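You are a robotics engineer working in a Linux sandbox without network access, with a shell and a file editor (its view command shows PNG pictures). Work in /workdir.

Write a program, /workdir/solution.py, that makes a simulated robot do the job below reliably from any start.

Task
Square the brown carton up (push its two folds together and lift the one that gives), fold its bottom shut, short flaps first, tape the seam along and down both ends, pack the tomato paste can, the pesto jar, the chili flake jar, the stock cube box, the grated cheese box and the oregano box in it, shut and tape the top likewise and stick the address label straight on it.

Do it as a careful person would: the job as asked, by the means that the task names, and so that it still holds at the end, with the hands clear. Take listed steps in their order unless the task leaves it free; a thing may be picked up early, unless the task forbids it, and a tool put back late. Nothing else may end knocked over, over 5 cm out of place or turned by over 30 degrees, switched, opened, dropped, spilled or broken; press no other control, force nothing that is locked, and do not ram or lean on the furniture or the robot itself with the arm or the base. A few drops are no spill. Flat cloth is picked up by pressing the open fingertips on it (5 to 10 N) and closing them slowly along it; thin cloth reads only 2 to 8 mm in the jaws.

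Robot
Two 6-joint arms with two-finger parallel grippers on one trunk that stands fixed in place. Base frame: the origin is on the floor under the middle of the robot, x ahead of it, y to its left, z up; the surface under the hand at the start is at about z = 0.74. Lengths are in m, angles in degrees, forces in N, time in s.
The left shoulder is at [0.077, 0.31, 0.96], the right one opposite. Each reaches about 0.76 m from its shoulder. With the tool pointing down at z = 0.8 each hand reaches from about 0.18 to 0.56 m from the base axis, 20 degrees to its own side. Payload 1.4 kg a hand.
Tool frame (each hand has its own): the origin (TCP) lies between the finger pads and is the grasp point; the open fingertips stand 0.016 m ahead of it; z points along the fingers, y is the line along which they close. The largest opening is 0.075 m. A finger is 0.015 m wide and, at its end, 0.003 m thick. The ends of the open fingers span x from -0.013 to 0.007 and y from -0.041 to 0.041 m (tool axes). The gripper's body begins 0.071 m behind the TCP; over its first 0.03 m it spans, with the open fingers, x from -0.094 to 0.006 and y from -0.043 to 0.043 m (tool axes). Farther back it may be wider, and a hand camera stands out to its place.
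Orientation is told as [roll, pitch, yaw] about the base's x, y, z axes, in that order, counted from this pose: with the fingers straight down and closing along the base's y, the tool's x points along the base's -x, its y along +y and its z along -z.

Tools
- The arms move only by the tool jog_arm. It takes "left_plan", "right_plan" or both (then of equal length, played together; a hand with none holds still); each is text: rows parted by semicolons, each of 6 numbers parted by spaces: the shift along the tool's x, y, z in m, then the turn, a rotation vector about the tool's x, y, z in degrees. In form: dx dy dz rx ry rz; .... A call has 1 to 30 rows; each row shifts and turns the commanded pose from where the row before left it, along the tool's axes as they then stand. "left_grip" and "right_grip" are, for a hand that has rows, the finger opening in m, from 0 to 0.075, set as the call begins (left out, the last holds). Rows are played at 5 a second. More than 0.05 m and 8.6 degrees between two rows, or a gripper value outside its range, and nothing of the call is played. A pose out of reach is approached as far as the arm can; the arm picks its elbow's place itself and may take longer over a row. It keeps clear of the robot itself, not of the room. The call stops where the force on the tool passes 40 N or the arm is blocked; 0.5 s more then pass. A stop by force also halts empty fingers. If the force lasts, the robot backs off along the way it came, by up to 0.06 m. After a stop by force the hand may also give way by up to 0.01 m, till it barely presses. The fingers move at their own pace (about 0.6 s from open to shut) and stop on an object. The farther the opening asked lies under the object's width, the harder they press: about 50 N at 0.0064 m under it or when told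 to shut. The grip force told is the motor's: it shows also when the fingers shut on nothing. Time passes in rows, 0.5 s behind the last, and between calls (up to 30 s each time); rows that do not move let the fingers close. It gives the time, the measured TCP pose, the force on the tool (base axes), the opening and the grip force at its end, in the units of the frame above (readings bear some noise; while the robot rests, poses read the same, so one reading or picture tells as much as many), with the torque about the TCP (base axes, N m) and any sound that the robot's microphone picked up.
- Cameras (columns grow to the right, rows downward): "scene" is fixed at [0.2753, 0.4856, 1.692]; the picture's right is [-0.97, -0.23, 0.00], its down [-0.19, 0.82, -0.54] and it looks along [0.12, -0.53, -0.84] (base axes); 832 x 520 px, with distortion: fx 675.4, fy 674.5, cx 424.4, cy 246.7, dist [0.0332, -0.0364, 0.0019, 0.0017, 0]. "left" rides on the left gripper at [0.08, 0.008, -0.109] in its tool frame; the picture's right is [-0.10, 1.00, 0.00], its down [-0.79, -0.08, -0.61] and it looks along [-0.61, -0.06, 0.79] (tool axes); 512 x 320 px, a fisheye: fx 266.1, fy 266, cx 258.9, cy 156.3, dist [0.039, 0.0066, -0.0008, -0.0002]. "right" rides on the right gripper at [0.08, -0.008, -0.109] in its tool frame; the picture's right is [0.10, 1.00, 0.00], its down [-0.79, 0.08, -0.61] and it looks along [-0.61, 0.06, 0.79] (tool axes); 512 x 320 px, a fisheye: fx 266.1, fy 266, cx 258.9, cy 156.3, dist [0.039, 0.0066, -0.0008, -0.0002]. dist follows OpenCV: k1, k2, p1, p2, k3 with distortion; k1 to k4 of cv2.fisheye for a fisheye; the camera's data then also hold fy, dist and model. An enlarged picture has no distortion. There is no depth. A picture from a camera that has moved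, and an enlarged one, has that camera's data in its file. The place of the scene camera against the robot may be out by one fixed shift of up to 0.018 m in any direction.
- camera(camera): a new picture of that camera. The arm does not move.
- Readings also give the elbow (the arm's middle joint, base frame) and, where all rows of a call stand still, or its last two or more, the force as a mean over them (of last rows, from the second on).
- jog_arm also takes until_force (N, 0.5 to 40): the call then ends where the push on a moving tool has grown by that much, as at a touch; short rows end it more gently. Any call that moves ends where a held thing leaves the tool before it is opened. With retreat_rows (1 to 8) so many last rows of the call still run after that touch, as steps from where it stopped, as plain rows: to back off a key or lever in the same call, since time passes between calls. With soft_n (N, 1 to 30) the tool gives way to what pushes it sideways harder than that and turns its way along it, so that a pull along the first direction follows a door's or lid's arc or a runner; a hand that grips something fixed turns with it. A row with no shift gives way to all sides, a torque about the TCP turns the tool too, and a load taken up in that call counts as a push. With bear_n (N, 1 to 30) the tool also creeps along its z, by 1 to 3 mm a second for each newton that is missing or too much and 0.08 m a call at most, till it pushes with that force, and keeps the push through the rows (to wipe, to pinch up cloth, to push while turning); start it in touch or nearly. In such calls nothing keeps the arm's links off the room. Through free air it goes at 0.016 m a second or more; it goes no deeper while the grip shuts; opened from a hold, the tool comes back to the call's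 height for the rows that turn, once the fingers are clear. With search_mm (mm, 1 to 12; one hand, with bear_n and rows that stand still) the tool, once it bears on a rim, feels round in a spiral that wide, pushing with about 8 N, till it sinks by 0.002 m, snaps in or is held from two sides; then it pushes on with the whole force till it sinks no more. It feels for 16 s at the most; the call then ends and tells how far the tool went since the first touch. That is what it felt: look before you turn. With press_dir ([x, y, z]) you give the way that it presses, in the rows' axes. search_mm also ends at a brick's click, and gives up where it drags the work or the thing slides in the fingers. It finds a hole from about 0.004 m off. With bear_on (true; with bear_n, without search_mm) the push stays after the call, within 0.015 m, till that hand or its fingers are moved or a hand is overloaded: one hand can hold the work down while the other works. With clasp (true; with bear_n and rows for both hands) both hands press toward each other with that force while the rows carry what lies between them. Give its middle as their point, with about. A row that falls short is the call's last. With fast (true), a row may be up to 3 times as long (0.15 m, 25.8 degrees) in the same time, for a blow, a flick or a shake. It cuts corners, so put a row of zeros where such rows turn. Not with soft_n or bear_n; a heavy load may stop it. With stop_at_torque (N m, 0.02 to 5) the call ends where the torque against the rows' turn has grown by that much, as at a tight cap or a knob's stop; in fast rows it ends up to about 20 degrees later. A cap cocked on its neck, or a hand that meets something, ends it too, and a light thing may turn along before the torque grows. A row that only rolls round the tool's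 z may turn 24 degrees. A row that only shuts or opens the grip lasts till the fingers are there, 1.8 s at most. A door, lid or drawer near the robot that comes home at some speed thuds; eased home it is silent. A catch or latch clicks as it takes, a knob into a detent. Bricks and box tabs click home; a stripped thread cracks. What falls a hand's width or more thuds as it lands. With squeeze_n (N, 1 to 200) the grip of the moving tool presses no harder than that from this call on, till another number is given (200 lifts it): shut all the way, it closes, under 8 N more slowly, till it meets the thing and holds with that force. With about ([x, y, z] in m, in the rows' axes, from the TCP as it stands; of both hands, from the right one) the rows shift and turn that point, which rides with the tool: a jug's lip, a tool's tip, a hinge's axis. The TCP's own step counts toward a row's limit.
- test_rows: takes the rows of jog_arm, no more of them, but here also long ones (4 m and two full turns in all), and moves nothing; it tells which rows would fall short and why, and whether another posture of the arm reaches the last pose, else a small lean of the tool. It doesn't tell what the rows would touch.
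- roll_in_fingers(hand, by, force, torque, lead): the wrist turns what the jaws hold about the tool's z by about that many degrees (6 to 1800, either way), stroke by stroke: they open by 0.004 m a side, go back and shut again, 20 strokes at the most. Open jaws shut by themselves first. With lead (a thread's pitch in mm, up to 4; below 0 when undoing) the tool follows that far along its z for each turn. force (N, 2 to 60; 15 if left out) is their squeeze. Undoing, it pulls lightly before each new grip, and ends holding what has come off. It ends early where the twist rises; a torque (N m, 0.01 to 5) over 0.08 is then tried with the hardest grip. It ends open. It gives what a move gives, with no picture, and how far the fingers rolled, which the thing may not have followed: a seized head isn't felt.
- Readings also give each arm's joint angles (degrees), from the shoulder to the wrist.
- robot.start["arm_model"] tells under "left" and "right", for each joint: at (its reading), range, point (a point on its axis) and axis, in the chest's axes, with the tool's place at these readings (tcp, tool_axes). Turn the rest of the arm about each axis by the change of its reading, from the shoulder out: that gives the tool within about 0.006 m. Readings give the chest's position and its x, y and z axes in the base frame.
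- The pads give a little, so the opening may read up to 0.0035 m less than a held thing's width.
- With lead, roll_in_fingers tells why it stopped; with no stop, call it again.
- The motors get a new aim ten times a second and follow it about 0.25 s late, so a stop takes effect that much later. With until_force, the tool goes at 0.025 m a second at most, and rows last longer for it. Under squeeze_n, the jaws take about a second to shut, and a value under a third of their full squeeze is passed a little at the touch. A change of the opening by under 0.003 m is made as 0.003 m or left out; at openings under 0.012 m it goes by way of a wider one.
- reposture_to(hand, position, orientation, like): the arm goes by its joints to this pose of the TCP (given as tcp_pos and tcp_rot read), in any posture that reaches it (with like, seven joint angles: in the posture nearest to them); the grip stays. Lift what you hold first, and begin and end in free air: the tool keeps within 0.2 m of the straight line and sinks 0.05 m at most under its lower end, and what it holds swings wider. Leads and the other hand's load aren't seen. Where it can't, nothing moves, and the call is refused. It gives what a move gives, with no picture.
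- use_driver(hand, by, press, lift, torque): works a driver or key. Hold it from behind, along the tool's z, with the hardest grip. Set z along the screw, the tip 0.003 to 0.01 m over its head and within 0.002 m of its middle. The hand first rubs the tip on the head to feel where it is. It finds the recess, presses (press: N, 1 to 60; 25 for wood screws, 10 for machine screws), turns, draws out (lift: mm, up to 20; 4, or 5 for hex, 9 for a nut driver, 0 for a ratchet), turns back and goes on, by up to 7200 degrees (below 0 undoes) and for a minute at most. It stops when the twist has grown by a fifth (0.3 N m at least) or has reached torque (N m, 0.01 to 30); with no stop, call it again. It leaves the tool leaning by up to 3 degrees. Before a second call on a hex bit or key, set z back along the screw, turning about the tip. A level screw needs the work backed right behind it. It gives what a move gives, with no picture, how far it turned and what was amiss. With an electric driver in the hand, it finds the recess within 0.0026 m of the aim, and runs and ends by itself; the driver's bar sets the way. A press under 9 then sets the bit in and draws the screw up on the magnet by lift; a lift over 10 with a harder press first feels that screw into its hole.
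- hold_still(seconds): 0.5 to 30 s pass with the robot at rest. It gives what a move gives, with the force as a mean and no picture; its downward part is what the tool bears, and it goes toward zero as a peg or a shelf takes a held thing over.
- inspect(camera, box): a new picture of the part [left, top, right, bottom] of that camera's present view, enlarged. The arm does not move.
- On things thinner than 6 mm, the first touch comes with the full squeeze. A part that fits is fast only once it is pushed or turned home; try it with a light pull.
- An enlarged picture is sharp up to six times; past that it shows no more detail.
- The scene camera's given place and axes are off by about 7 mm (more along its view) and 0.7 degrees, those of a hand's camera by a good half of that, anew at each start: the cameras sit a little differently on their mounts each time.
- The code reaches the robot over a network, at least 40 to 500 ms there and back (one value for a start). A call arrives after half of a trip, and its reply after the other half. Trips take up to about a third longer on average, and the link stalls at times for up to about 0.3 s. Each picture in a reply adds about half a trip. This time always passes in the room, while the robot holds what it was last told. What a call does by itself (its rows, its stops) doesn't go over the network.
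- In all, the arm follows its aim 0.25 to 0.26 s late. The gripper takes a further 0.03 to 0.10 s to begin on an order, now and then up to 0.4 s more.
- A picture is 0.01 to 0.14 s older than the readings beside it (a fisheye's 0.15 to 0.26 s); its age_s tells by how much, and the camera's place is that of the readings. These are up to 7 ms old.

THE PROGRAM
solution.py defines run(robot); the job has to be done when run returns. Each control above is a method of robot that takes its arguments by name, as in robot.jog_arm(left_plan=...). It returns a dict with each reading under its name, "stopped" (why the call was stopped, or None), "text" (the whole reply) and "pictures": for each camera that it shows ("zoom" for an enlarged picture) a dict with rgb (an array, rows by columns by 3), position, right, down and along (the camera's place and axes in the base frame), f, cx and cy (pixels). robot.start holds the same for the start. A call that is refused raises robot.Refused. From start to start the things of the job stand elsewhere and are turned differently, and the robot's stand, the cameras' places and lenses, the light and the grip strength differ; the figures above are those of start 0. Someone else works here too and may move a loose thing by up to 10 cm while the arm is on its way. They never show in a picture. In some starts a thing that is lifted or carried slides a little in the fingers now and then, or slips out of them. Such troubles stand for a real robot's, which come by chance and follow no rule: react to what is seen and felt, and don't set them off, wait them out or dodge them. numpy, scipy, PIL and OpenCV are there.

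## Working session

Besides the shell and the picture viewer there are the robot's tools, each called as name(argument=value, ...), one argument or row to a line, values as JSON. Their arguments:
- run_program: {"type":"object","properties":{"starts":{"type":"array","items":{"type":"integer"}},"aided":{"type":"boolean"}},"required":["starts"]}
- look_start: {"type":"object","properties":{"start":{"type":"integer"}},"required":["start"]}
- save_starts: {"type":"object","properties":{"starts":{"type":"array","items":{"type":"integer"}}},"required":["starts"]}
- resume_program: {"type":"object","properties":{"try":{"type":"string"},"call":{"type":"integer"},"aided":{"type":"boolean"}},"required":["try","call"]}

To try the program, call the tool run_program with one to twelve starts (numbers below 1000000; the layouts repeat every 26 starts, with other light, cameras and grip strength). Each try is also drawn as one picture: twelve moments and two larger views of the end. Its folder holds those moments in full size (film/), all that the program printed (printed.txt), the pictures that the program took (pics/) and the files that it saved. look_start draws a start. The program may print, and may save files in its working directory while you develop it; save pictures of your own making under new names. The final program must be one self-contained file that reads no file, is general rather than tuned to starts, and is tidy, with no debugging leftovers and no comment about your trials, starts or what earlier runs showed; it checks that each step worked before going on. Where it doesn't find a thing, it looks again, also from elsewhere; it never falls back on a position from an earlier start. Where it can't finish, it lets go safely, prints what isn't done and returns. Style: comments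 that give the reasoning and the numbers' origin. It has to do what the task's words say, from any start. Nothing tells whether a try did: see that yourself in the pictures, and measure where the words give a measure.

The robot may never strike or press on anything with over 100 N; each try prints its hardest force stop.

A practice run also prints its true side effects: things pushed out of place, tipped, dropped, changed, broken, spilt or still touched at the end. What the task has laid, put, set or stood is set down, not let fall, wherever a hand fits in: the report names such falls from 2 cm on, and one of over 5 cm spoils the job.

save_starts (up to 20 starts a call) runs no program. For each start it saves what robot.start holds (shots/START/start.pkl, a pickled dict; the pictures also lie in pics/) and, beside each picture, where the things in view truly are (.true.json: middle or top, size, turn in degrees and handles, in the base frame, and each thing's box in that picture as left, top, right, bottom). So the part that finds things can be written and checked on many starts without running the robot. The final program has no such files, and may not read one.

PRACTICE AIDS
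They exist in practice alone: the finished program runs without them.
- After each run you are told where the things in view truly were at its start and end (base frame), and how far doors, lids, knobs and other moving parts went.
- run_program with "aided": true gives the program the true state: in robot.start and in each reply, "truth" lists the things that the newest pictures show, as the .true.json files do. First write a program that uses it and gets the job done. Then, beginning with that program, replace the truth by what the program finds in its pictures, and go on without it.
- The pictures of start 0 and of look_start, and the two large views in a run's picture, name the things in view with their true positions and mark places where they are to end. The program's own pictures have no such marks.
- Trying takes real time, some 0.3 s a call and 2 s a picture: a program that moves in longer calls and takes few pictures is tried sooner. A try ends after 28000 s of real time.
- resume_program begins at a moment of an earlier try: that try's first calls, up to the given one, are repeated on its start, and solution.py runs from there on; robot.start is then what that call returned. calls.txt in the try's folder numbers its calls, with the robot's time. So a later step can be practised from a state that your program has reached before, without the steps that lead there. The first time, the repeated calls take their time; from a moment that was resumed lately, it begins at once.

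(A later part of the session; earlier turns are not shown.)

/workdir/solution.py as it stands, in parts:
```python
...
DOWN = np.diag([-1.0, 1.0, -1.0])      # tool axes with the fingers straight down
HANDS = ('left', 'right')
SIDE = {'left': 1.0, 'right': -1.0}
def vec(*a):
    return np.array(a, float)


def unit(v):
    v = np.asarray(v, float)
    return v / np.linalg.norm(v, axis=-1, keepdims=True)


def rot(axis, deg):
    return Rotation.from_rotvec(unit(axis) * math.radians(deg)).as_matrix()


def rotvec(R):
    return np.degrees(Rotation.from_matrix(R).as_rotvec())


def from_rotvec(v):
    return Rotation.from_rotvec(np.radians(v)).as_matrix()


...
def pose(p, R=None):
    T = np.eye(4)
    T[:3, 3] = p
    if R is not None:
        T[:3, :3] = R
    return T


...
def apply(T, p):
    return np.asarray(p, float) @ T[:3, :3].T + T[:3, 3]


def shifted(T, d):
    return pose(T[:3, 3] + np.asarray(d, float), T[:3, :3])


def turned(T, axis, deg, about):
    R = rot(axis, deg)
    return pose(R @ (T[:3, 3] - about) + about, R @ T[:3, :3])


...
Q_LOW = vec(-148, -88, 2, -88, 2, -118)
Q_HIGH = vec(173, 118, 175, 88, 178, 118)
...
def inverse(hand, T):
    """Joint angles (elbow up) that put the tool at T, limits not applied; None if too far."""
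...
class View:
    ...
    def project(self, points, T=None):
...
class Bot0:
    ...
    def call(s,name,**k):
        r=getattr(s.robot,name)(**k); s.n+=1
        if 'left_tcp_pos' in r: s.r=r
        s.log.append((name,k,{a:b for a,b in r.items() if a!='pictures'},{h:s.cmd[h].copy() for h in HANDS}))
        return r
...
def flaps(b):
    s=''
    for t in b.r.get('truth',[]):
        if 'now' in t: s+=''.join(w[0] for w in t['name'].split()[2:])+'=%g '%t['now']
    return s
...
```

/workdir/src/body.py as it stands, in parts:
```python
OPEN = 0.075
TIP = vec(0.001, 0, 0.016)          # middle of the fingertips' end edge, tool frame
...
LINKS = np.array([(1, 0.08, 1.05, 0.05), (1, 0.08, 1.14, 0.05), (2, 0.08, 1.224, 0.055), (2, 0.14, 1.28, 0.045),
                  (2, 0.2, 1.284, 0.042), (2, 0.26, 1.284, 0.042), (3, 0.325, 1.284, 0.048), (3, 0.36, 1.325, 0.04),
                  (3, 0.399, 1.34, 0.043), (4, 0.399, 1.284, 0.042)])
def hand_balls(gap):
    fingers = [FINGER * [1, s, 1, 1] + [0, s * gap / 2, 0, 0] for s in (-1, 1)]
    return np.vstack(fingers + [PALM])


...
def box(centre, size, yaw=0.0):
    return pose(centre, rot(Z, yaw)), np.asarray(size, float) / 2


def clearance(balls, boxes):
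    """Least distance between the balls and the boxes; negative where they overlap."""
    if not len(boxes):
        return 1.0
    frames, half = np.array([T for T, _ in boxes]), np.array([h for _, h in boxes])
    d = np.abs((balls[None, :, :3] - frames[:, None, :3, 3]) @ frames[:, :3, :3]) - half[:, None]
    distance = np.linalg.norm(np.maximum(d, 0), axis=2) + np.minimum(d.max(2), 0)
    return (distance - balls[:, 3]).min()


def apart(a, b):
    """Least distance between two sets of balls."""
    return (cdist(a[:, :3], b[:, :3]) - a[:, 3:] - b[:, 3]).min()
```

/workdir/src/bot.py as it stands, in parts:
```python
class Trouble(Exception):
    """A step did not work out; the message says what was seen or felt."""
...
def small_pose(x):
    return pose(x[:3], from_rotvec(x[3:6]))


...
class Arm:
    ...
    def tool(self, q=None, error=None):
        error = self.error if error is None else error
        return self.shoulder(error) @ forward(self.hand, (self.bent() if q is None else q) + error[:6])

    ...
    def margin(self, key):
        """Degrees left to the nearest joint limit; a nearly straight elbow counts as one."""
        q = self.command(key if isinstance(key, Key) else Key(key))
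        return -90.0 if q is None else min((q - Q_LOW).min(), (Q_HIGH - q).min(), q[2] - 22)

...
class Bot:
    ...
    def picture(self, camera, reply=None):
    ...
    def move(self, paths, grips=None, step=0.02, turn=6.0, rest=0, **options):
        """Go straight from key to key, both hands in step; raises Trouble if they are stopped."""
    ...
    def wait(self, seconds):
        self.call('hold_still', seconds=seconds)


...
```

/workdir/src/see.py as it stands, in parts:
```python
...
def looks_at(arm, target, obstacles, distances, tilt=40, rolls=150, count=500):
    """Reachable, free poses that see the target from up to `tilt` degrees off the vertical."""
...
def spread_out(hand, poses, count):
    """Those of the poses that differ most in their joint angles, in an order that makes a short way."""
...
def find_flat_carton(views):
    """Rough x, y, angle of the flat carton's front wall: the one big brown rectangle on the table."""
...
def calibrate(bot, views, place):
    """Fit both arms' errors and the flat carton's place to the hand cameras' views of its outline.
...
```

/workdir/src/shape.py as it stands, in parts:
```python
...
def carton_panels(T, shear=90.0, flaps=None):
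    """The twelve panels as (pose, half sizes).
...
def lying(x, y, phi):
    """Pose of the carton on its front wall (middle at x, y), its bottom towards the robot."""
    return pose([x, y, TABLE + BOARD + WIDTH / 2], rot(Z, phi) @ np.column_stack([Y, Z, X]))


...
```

View /workdir/tmp/m.png

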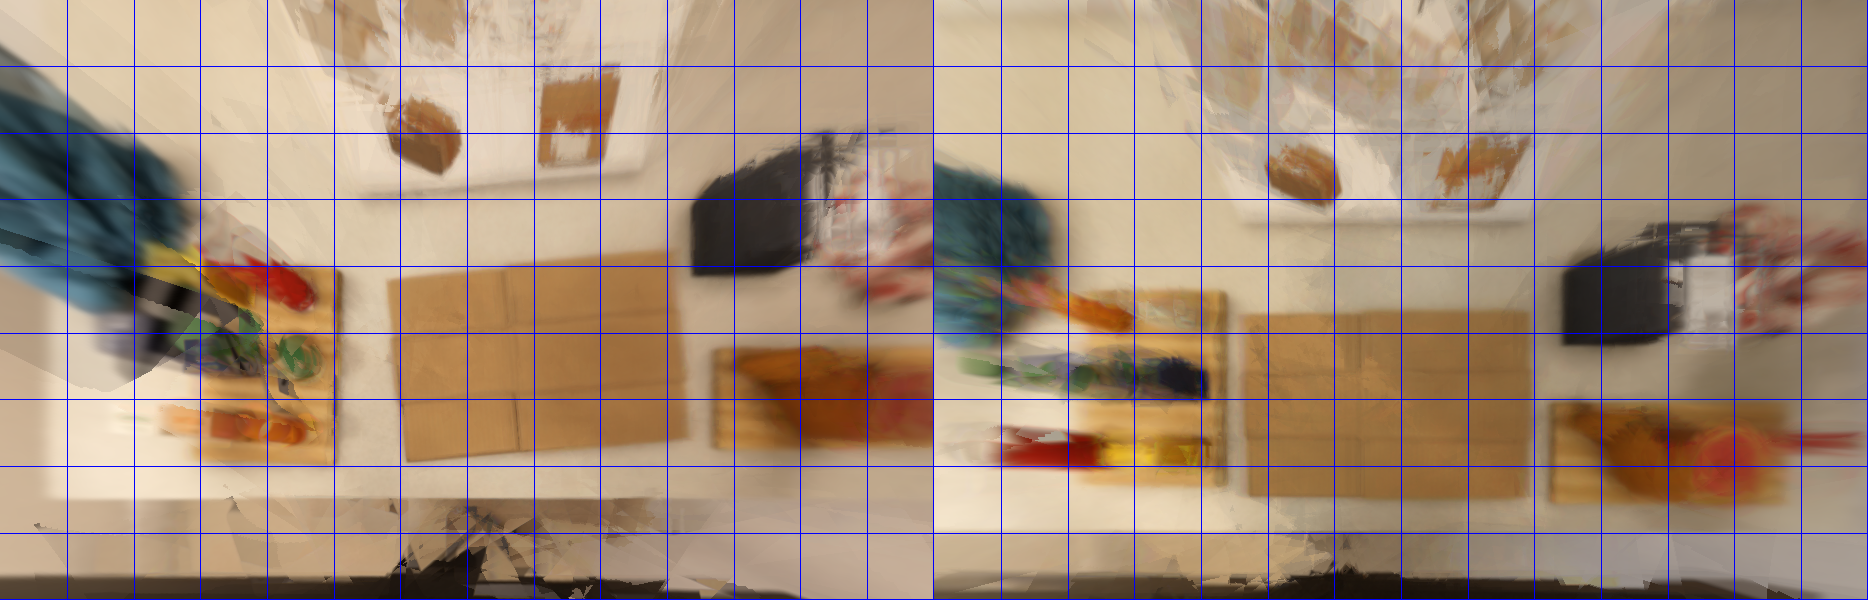

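```bash
cd /workdir; cat > src/plan.py <<'E'


class Touch:
    """One moment of a fingertip's push: where, which way, the force, and how the things stand then."""

    def __init__(self, point, push, force, boxes, turn=np.eye(3)):
        self.point, self.push, self.force = np.asarray(point, float), unit(push), np.asarray(force, float)
        self.boxes, self.turn = boxes, turn


TIP_CORNERS = vec([0.007, 0.003, 0.016], [0.007, -0.003, 0.016], [-0.005, 0.003, 0.016], [-0.005, -0.003, 0.016])
ORIENTATIONS = Rotation.random(12000, random_state=0).as_matrix()


def key_at(point, R, at, force=NO_FORCE):
    return Key(pose(point - R @ at, R), force, at)


def rough_margin(hand, T):
    q = inverse(hand, T)
    return -90.0 if q is None else min((q - Q_LOW).min(), (Q_HIGH - q).min(), 1.5 * (q[2] - 22))


def fingertip_keys(arm, touches, obstacles, follow=(0.0,), avoid=None):
    """Keys for the shut fingertips along the touches, and how good they are (1 is ample, under 0 fails).

    The hand may turn by a share (one of `follow`) of what the touched thing turns.  Of all orientations
    the one is taken that keeps farthest from joint limits, obstacles and the rest of the touched thing.
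    """
    probes = [touches[i] for i in sorted(set(np.rint(np.linspace(0, len(touches) - 1, 6)).astype(int)))]
    hand = hand_balls(0.0)
    away = np.linalg.norm(hand[:, :3] - TIP, axis=1)

    def keys(R, share, some):
        frames = [from_rotvec(share * rotvec(t.turn)) @ R for t in some]
        at = TIP_CORNERS[np.argmax(TIP_CORNERS @ sum(F.T @ t.push for F, t in zip(frames, some)))]
        return [key_at(t.point, F, at, t.force) for F, t in zip(frames, some)]

    def merit(R, share, floor):
        way, worst = keys(R, share, probes), 2.0
        for key in way:
            worst = min(worst, rough_margin(arm.hand, key.T) / 14)
            if worst <= floor:
                return worst
        for key, touch in zip(way, probes):
            balls = arm.balls(key.T, 0.0)
            # The hand has to fit in a cone that stands on the contact, with a fifth of the distance to spare.
            spare = distances(balls[len(LINKS):][:len(hand)], touch.boxes)[away > 0.012] / np.minimum(away[away > 0.012], 0.1)
            worst = min(worst, spare.min() / 0.2, (clearance(balls, obstacles) - 0.004) / 0.02, arm.margin(key) / 10,
                        clearance(balls[:len(LINKS)], touch.boxes) / 0.03,
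                        2.0 if avoid is None else (apart(balls, avoid) - 0.015) / 0.03)
            if worst <= floor:
                return worst
        return worst

    return search_orientation(merit, follow, lambda R, share: keys(R, share, touches),
                              ORIENTATIONS[ORIENTATIONS[:, :, 2] @ probes[len(probes) // 2].push > 0.2])


def search_orientation(merit, variants, result, candidates):
    """The best of the candidates and variants by merit(R, variant, floor), then bettered by small steps."""
    best = (-1.0, candidates[0], variants[0])
    for i, R in enumerate(candidates):
        variant = variants[i % len(variants)]
        value = merit(R, variant, best[0])
        if value > best[0]:
            best = (value, R, variant)
    rng = np.random.default_rng(0)
    for spread in np.linspace(10, 1.5, 120):
        R, variant = from_rotvec(rng.normal(size=3) * spread) @ best[1], best[2]
        value = merit(R, variant, best[0])
        if value > best[0]:
            best = (value, R, variant)
    return result(*best[1:]), best[0]


def eased(key, shift=NO_FORCE):
    """The key without its force, and shifted."""
    return Key(shifted(key.T, shift), NO_FORCE, key.at)
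E
python3 - <<'E'
s=open('/workdir/src/body.py').read()
a=s.index('def clearance'); b=s.index('def apart')
s=s[:a]+'''def distances(balls, boxes):
    """Distance from each ball to the nearest box; negative where they overlap."""
    frames, half = np.array([T for T, _ in boxes]), np.array([h for _, h in boxes])
    d = np.abs((balls[None, :, :3] - frames[:, None, :3, 3]) @ frames[:, :3, :3]) - half[:, None]
    return (np.linalg.norm(np.maximum(d, 0), axis=2) + np.minimum(d.max(2), 0)).min(0) - balls[:, 3]


def clearance(balls, boxes):
    return distances(balls, boxes).min()


'''+s[b:]
open('/workdir/src/body.py','w').write(s)
E
cat > src/job.py <<'E'


HALF = vec(LENGTH / 2 + BOARD, WIDTH / 2 + BOARD, HEIGHT / 2 + BOARD / 2)     # of the shut carton, outside
REACH_OUT = HEIGHT / 2 + FLAP                                                 # middle to an open long flap's edge
BOTTOM, TOP = -1, 1
# The robot's own shelf and mast.
TRUNK = [box((0.02, 0, 0.86), (0.25, 0.76, 0.07)), box((0.0, 0, 1.3), (0.09, 0.09, 0.9))]
TABLE_TOP = box((0.6, 0, TABLE - 0.02), (0.9, 2.0, 0.04))


def standing(x, y, phi, end_up):
    """Pose of the carton with that end up: on its open top flaps, or on its taped bottom."""
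    height = REACH_OUT if end_up == BOTTOM else HALF[2]
    return pose([x, y, TABLE + height], rot(Z, phi) @ np.column_stack([Y, -end_up * X, end_up * Z]))


def heading(T):
    """Angle of the carton's length against the base's y."""
    return math.degrees(math.atan2(-T[0, 0], T[1, 0]))


class Job:
    def __init__(self, robot):
        self.bot = Bot(robot)
        self.arms = self.bot.arms
        self.carton, self.shear, self.flaps = None, FLAT, {}
        self.things = {}            # name: box of everything else that stands on the table
        self.table_edge = None

    def panels(self):
        return carton_panels(self.carton, self.shear, self.flaps)

    def around(self, *but):
        """All that the arms must keep clear of, except the carton and the things named."""
        return TRUNK + [TABLE_TOP] + [b for name, b in self.things.items() if name not in but]

    def travel(self, goals, grips=None, rest=0):
        self.bot.travel(goals, self.around() + self.panels(), grips, rest=rest)

    def park(self, *hands):
        self.travel({h: pose([0.3, 0.4 * SIDE[h], 1.06], rot(Z, 10 * SIDE[h]) @ rot(Y, -30) @ DOWN) for h in hands})

    # ---- looking round ----

    def survey(self):
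        """Calibrate the arms on the flat carton."""
        bot = self.bot
        # Till things are found, keep over all that may stand on the table and short of the instruction card.
        unknown = TRUNK + [box((0.6, 0, 0.79), (0.9, 2.0, 0.1)), box((0.82, 0, 0.95), (0.4, 1.2, 0.4))]
        place = find_flat_carton([bot.picture(camera, bot.reply) for camera in ('scene', LEFT, RIGHT)])
        middle = apply(lying(*place), (-WIDTH / 2, -WIDTH / 2, 0))
        rest = {h: pose([0.3, 0.42 * SIDE[h], 1.06], rot(Z, 10 * SIDE[h]) @ rot(Y, -30) @ DOWN) for h in HANDS}
        views = []
        bot.travel(rest, unknown, {h: OPEN for h in HANDS})
        for hand, arm in self.arms.items():
            poses = [T for T in looks_at(arm, middle, unknown, (0.27, 0.4))
                     if apart(arm.balls(T), self.arms[OTHER[hand]].balls()) > 0.05]
            for T in spread_out(hand, poses, 6):
                bot.travel({hand: T}, unknown, rest=2)
                views.append(bot.picture(hand))
            bot.travel({hand: rest[hand]}, unknown)
        self.carton = lying(*calibrate(bot, views, find_flat_carton(views)))
        return views

    # ---- squaring up ----

    def square_up(self, x, y):
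        """Push the folds together, lift the right one, and crease the walls beyond square so that they stay."""
        bot = self.bot
        start = vec(*self.carton[:2, 3], heading(self.carton))
        # The left hand pushes with the back of its shut fingers; the right one, open, takes its fold
        # between the fingers, to push with the outer one and later to press on top with the inner one.
        at = {LEFT: vec(0.001, -0.003, 0.016), RIGHT: vec(0.001, -OPEN / 2, 0.016)}
        floor = {h: TABLE for h in HANDS}

        def keys(place, angle, heights, out=0.0, force=0.0):
            Q, a = rot(Z, place[2]), math.radians(angle)
            u, middle = Q @ Y, vec(place[0], place[1], 0)
            lean = WIDTH * (Z * math.sin(a) - u * math.cos(a))
            points = {LEFT: middle + LENGTH / 2 * u, RIGHT: middle - LENGTH / 2 * u + lean - WIDTH * math.sin(math.radians(FLAT)) * Z}
            tilt = {LEFT: -20 - 0.5 * max(angle - 50, 0), RIGHT: 10}
            push = {LEFT: -u, RIGHT: unit(LENGTH * u - lean * (angle > 10))if angle > 10 else u}
            return {h: key_at(points[h] + SIDE[h] * out * u + (floor[h] + heights[h]) * Z,
                              Q @ rot(X, tilt[h]) @ DOWN, at[h], force * push[h]) for h in HANDS}

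        def go(*moments, **options):
            bot.move({h: [m[h] for m in moments] for h in HANDS}, **options)

        def level(height):
            return {h: height for h in HANDS}

        self.travel({h: k.T for h, k in keys(start, FLAT, level(0.05), 0.009).items()}, {LEFT: 0.0, RIGHT: OPEN})
        go(keys(start, FLAT, level(0.008), 0.009))
        go(keys(start, FLAT, level(-0.005), 0.009), step=0.004)
        for hand, arm in self.arms.items():
            floor[hand] = apply(arm.tool(), at[hand])[2]
        print('floor', floor)
        # Only the long panels' ends may be pushed: on the short walls, which turn, the push works against itself.
        for left, right in ((2.5, 10), (1.5, 11.5), (3, 9), (1, 8)):
            heights = {LEFT: left / 1000, RIGHT: right / 1000}
            go(keys(start, FLAT, heights, 0.009), keys(start, FLAT, heights), keys(start, FLAT, heights, 0, 7), step=0.005)
            heights[RIGHT] += 0.015
            go(keys(start, FLAT, heights, 0, 7), step=0.005)
            apart_before = self.tips_apart(at)
            for force in (12, 16, 20, 23):
                go(keys(start, FLAT, heights, 0, force))
                print(left, right, force, apart_before - self.tips_apart(at), self.told())
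                if self.wall_now() > 3:
                    break
            else:
                heights[RIGHT] -= 0.015
                go(keys(start, FLAT, heights, 0, 7), keys(start, FLAT, heights), keys(start, FLAT, heights, 0.009))
                continue
            break
        heights = {LEFT: 0.003, RIGHT: 0.009}
        goal = vec(x, y, 0)
        go(*[keys(start + (goal - start) * np.clip((angle - 30) / 55, 0, 1), angle, heights, 0, force)
             for angle, force in ((14, 12), (19, 9), (25, 7), (30, 6), (40, 5), (50, 5), (60, 5), (70, 5), (80, 5), (88, 5))], step=0.015)
        print(self.told())
        self.carton, self.shear = lying(*goal), 90.0
        self.crease(9)

    def tips_apart(self, at):
        return np.linalg.norm(apply(self.arms[LEFT].tool(), at[LEFT]) - apply(self.arms[RIGHT].tool(), at[RIGHT]))

    def crease(self, seconds):
        """Shear the lying carton on to its creases' stop at 135 degrees and hold it there.

        Friction under the right hand's inner fingertip draws the upper wall along, so nothing has to
        hold the carton back.  The creases take a set with time: after nine seconds they spring back to square.
        """
        bot, arm = self.bot, self.arms[RIGHT]
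        Q = rot(Z, heading(self.carton))
        u, at = Q @ Y, vec(0.001, OPEN / 2 + 0.0015, 0.016)
        top = apply(arm.tool(), at) * [1, 1, 0] + (TABLE + WIDTH + 2 * BOARD) * Z

        def key(angle, force, lift=0.0):
            a = math.radians(angle)
            return key_at(top + WIDTH * ((math.sin(a) - 1) * Z - math.cos(a) * u) + lift * Z,
                          Q @ rot(X, max(0, 10 - 0.4 * (angle - 90))) @ DOWN, at, force)

        bot.move({RIGHT: [key(90, 3 * u, 0.006), key(90, 3 * u - 8 * Z)]}, step=0.005)
        left = self.arms[LEFT].goal
        bot.move({LEFT: [eased(left), eased(left, 0.012 * u + 0.02 * Z), eased(left, 0.02 * u + 0.09 * Z)]})
        self.park(LEFT)
        bot.move({RIGHT: [key(a, (3 * u - 8 * Z) * max(0, (130 - a) / 40) - 4 * Z * min(1, (a - 90) / 40))
                          for a in range(95, 141, 5)]})
        print(self.told())
        bot.wait(seconds)
        bot.move({RIGHT: [key(a, NO_FORCE, 0.004) for a in range(135, 89, -5)]})
        bot.move({RIGHT: [pose(arm.goal.T[:3, 3] + 0.03 * Z - 0.02 * u, Q @ rot(Y, -15) @ DOWN)]})
        print(self.told())

    # ---- turning and shifting the carton between the fingertips ----

    def clasp(self, poses, spot, press, squeeze=6.0, follow=(0.0, 0.3, 0.6)):
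        """Take the end walls at `spot` (the carton's y, z) between the fingertips and lead it through the poses.

        press (N a hand, for each pose) keeps it on the table, whose friction makes it turn between the tips.
        """
        keys = {}
        for hand, arm in self.arms.items():
            touches = [Touch(apply(T, (SIDE[hand] * HALF[0], *spot)), -SIDE[hand] * T[:3, 0],
                             -SIDE[hand] * squeeze * T[:3, 0] - p * Z, carton_panels(T, self.shear, self.flaps),
                             T[:3, :3] @ poses[0][:3, :3].T) for T, p in zip(poses, press)]
            keys[hand], merit = fingertip_keys(arm, touches, self.around(), follow)
            print(hand, 'merit', merit, keys[hand][0].T[:3, 2], keys[hand][-1].T[:3, 2], keys[hand][0].at)
            if merit < 0:
                raise Trouble('the %s hand cannot follow the carton' % hand)
        out = {h: SIDE[h] * poses[0][:3, 0] for h in HANDS}
        self.travel({h: eased(keys[h][0], 0.016 * out[h]).T for h in HANDS}, {h: 0.0 for h in HANDS})
        self.bot.move({h: [eased(keys[h][0]), keys[h][0]] for h in HANDS}, step=0.005)
        for i in range(1, len(poses), self.chunk):
            self.bot.move({h: keys[h][i:i + self.chunk] for h in HANDS}, step=0.012, turn=4)
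            print(self.told())
        self.carton = poses[-1]
        self.bot.move({h: [eased(keys[h][-1]), eased(keys[h][-1], 0.016 * SIDE[h] * poses[-1][:3, 0])] for h in HANDS}, step=0.008)

    def tumble(self, x, y):
        """Tip the carton a quarter turn away from the robot, over its far lower edge, so that it ends at x, y."""
        T = self.carton
        u = T[:3, 0]
        ahead = np.cross(u, Z)
        corners = np.array([apply(F, half * s) for F, half in self.panels() for s in itertools.product((-1, 1), repeat=3)])
        edge = T[:3, 3] * [1, 1, 0] + TABLE * Z + ahead * ((corners - T[:3, 3]) @ ahead).max()
        spot = (T[:3, :3].T @ (Z - ahead) * (0, 0.05, 0.03))[1:]
        end = turned(T, u, 90, edge)
        swing = -heading(T)
        shift = vec(x, y, end[2, 3]) - turned(end, Z, swing, edge)[:3, 3]
        poses, press = [], []
        # It is drawn to its new place while the edge trails; pushed ahead, the edge would dig in.
        for tilt, drawn in [(0, 0), (6, 0)] + [(12 + 18 * s, s) for s in np.linspace(0, 1, 8)] + [(a, 1) for a in range(36, 91, 6)]:
            poses.append(shifted(turned(turned(T, u, tilt, edge), Z, swing * drawn, edge), shift * drawn))
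            press.append(np.interp(tilt, (0, 30, 40, 70, 90), (0, 0, 2, 2, 1)))
        self.clasp(poses, spot, press)
E
cat > exp/dev1.py <<'E'


# ---------------- dev helpers ----------------
import pickle, builtins, time, copy
np.set_printoptions(precision=3,suppress=True,linewidth=170)
def print(*a,**k):
    with open('out.txt','a') as f: builtins.print(*a,file=f,**k)
def mm(v,k=1000): return ','.join('%d'%round(x*k) for x in v)
_call=Bot.call
def _logged(self,name,**k):
    r=_call(self,name,**k); self.n=getattr(self,'n',0)+1
    if not hasattr(self,'truth'): self.truth={t['name']:t for t in self.robot.start.get('truth',[])}
    self.now={t['name']:t for t in r.get('truth',[])}; self.truth.update(self.now)
    for a in r:
        if 'reach' in a or 'short' in a or 'sound' in a or 'heard' in a: print('   !',self.n,a,r[a])
    return r
Bot.call=_logged
def told(self):
    T=self.bot.now; s='%d t%.0f '%(self.bot.n,self.bot.reply['t'])
    if 'brown carton' in T: c=T['brown carton']; s+=f"C{mm(c['centre'])} y{c['yaw']:g} t{c['tilt']} "
    for n,t in sorted(T.items()):
        if 'now' in t and (abs(t['now'])>0.5 or 'wall' in n): s+=''.join(w[0] for w in n.split()[2:])+'=%g '%t['now']
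    for h,a in self.arms.items(): s+='| %s d=%s '%(h[0],mm(apply(a.tool(),a.goal.at)-apply(a.goal.T,a.goal.at)))
    return s
Job.told=told; Job.chunk=4
def wall_now(self):
    T=self.bot.now
    for n in ('left wall','right wall'):
        if 'brown carton '+n in T: return T['brown carton '+n]['now']
    return 180-T['brown carton back wall']['now']
Job.wall_now=wall_now
def true_things(job):
    for n,t in job.bot.truth.items():
        if 'size' in t and 'centre' in t and 'carton' not in n and 'label' != n[-5:]:
            job.things[n]=box(t['centre'],t['size'],t['yaw'])
    gx=job.things['goods board'][0][0,3]
    job.things['stand']=(pose([gx+0.24,0,TABLE],rot(Y,25))@pose([0.05,-0.1,0.15]),vec(0.05,0.4,0.2))
def true_carton(job,picture=True):
    if picture: job.bot.call('camera',camera='scene')
    T=job.bot.now; job.shear=wall_now(job); names=[]
    for w in WALLS:
        names.append('brown carton'+('' if w=='front' else ' %s wall'%w))
        for e,n in ((-1,'bottom'),(1,'top')):
            names.append('brown carton %s %s flap'%(w,n))
            if names[-1] in T: job.flaps[w,e]=T[names[-1]]['now']
    def res(x):
        P=carton_panels(job.carton@small_pose(x*[1,1,1,100,100,100]),job.shear,job.flaps)
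        return np.concatenate([p[0][:3,3]-T[n]['centre'] for n,p in zip(names,P) if n in T]+[x*1e-3])
    s=least_squares(res,np.zeros(6)); old=job.carton; job.carton=job.carton@small_pose(s.x*[1,1,1,100,100,100])
    print('true carton',mm(job.carton[:3,3]),'phi %.1f'%heading(job.carton),'moved',mm(job.carton[:3,3]-old[:3,3]),rotvec(job.carton[:3,:3]@old[:3,:3].T).round(1),'res %.4f'%np.abs(s.fun).max(),job.told())
def save(job,name):
    r=job.bot.robot; rep=job.bot.reply; job.bot.robot=None; job.bot.reply={k:v for k,v in rep.items() if k!='pictures'}
    d=dict(job.__dict__); b=dict(d.pop('bot').__dict__); d.pop('arms')
    b['arms']={h:{**a.__dict__,'goal':a.goal.__dict__} for h,a in b['arms'].items()}
    pickle.dump((d,b),open('ck_%s.pkl'%name,'wb')); job.bot.robot=r; job.bot.reply=rep; print('== saved',name,'call',job.bot.n)
def load(robot,run,name):
    d,b=pickle.load(open(f'/workdir/runs/{run}/ck_{name}.pkl','rb'))
    job=Job.__new__(Job); job.__dict__.update(d); job.bot=Bot.__new__(Bot); job.bot.__dict__.update(b); job.bot.robot=robot
    for h,a in b['arms'].items():
        A=Arm.__new__(Arm); A.__dict__.update(a); A.goal=Key(**a['goal']); job.bot.arms[h]=A
    job.arms=job.bot.arms
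    return job
def zoom(job,target,size=0.15,cam='scene'):
    V=job.bot.picture(cam); c=V.project(np.asarray(target)); w=V.f[0]*size/np.linalg.norm(V.T[:3,3]-target)
    w=min(w,V.w/2-1,V.h/2/0.63-1); c=np.clip(c,[w,w*0.63],[V.w-w,V.h-w*0.63])
    return job.bot.call('inspect',camera=cam,box=[int(c[0]-w),int(c[1]-w*0.63),int(c[0]+w),int(c[1]+w*0.63)])
E
cat > mk.sh <<'E'
#!/bin/bash
cd /workdir; cat src/{kin,cam,shape,fit,body,bot,see,plan,job}.py "$@" > solution.py
E
chmod +x mk.sh
cat > exp/f1.py <<'E'
def run(robot):
    job=Job(robot); job.survey(); print('carton',job.carton[:3,3],heading(job.carton),[a.error.round(3) for a in job.arms.values()])
    true_things(job); print(list(job.things)); job.bot.call('camera',camera='scene'); save(job,'survey')
    c=job.carton[:3,3]; gy=job.things['goods board'][0][1,3]
    job.square_up(c[0],gy-0.1-0.12-0.075); true_carton(job); save(job,'square')
    job.tumble(c[0]+0.02,job.carton[1,3]); job.park(LEFT,RIGHT); true_carton(job); save(job,'up')
E
./mk.sh exp/dev1.py exp/f1.py
cat > dry.py <<'E'
# dry run: ideal robot, no physics, pictures = start pictures; vision stubbed
import os,sys,pickle,builtins,json,time,numpy as np
os.makedirs('/workdir/tmp/dry',exist_ok=True); os.chdir('/workdir/tmp/dry')
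if os.path.exists('out.txt'): os.remove('out.txt')
G={}; exec(compile(open('/workdir/solution.py').read(),'/workdir/solution.py','exec'),G)
s=int(sys.argv[1])%26
start=pickle.load(open(f'/workdir/shots/{s}/start.pkl','rb'))
T={}
for c in ('scene','left','right'):
    for t in json.load(open(f'/workdir/shots/{s}/pics/000_{c}.true.json'))['things']: T[t['name']]=t
if 'goods board' not in T:
    p=np.mean([T[n]['centre'] for n in T if n.endswith(('can','jar','box'))],0); T['goods board']=dict(name='goods board',centre=[p[0],p[1],0.744],size=[0.2,0.29,0.009],yaw=90)
start['truth']=list(T.values())
class R:
    def __getattr__(self,name):
        def f(**k):
            r={'stopped':None,'truth':start['truth'],'pictures':{**start['pictures'],'zoom':start['pictures']['left']}}
            if name=='jog_arm':
                for h in ('left','right'):
                    for row in k.get(h+'_plan','').split(';'):
                        if row:
                            v=np.array(row.split(),float); assert np.linalg.norm(v[:3])<0.05 and np.linalg.norm(v[3:])<8.6
                            self.T[h]=self.T[h]@G['small_pose'](v)
                    if h+'_grip' in k: self.g[h]=k[h+'_grip']
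                self.t+=0.5+0.2*max(k.get(h+'_plan','').count(';')+1 for h in self.T)
            if name in('jog_arm','hold_still'):
                r['t']=self.t
                for h in self.T: r.update({h+'_tcp_pos':self.T[h][:3,3],h+'_tcp_rot':G['axes_to_rpy'](self.T[h][:3,:3]),h+'_finger_gap':self.g[h],h+'_wrist_force':[0,0,0],h+'_finger_force':0})
            return r
        return f
robot=R(); robot.start=start; robot.T={h:G['read_pose'](start,h) for h in ('left','right')}; robot.g={h:0.075 for h in robot.T}; robot.t=0
_load=G['load']
def load(rb,run,name):
    job=_load(rb,run,name); rb.T={h:G['forward'](h,a.aim) for h,a in job.arms.items()}; rb.g={h:a.gap for h,a in job.arms.items()}; start['truth']=list(job.bot.truth.values()); return job
G['load']=load
c=T.get('brown carton')
if c:
    G['calibrate']=lambda b,v,p:np.array([*c['centre'][:2],c['yaw']+90]); G['find_flat_carton']=lambda v:G['calibrate'](0,0,0)
G['true_carton']=lambda job,picture=True:None; G['Job'].wall_now=lambda s:90; G['Job'].told=lambda s:'t%.0f'%robot.t
t=time.time(); G['run'](robot); builtins.print('dry ok, robot time %.0f, cpu %.0f'%(robot.t,time.time()-t))
E
python3 dry.py 7 2>&1 | tail -5; cat tmp/dry/out.txt | cut -c1-200 | tail -22
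```

```text
dry ok, robot time 92, cpu 2
carton [ 0.451 -0.115  0.828] 5.0 [array([ 0.   ,  0.   ,  0.   ,  0.   ,  0.   ,  0.   ,  0.006,  0.002, -0.003,  0.   , -0.9  ,  0.   ,  0.   ,  0.   ,  0.   ,  0.   ,  0.   ,  0.   ]), array([ 0.  
['tomato paste can', 'pesto jar', 'chili flake jar', 'stock cube box', 'grated cheese box', 'oregano box', 'goods board', 'stand']
== saved survey call 28
floor {'left': np.float64(0.7349802703010323), 'right': np.float64(0.7350039407943821)}
2.5 10 12 0.036905128569359624 t54
t59
t68
t72
== saved square call 42
left merit 2.0 [ 0.514 -0.735 -0.443] [-0.056 -0.735 -0.676] [ 0.007 -0.003  0.016]
right merit 2.0 [ 0.345  0.794 -0.501] [ 0.345  0.794 -0.501] [0.007 0.003 0.016]
t79
t81
t83
t86
t87
== saved up call 51
```

```bash
cd /workdir; ls; ls src exp; wc -l src/*.py; cat mk.sh last.sh
```

```text
dev.py
dry.py
exp
last.sh
mk.sh
mk0.sh
pics
runs
shots
solution.py
src
start0
tmp
tools_montage.py
exp:
base0.py
dev1.py
e1.py
e10.py
e11.py
e12.py
e13.py
e14.py
e15.py
e16.py
e17.py
e2.py
e3.py
e4.py
e5.py
e6.py
e7.py
e8.py
e9.py
f1.py
steps0.py

src:
body.py
bot.py
cam.py
fit.py
job.py
kin.py
plan.py
see.py
shape.py
   61 src/body.py
  245 src/bot.py
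   81 src/cam.py
   82 src/fit.py
  195 src/job.py
  174 src/kin.py
   79 src/plan.py
  147 src/see.py
   85 src/shape.py
 1149 total
#!/bin/bash
cd /workdir; cat src/{kin,cam,shape,fit,body,bot,see,plan,job}.py "$@" > solution.py
#!/bin/bash
ls -d /workdir/runs/* | sort -t/ -k4 -n | tail -${1:-1} | head -1
```

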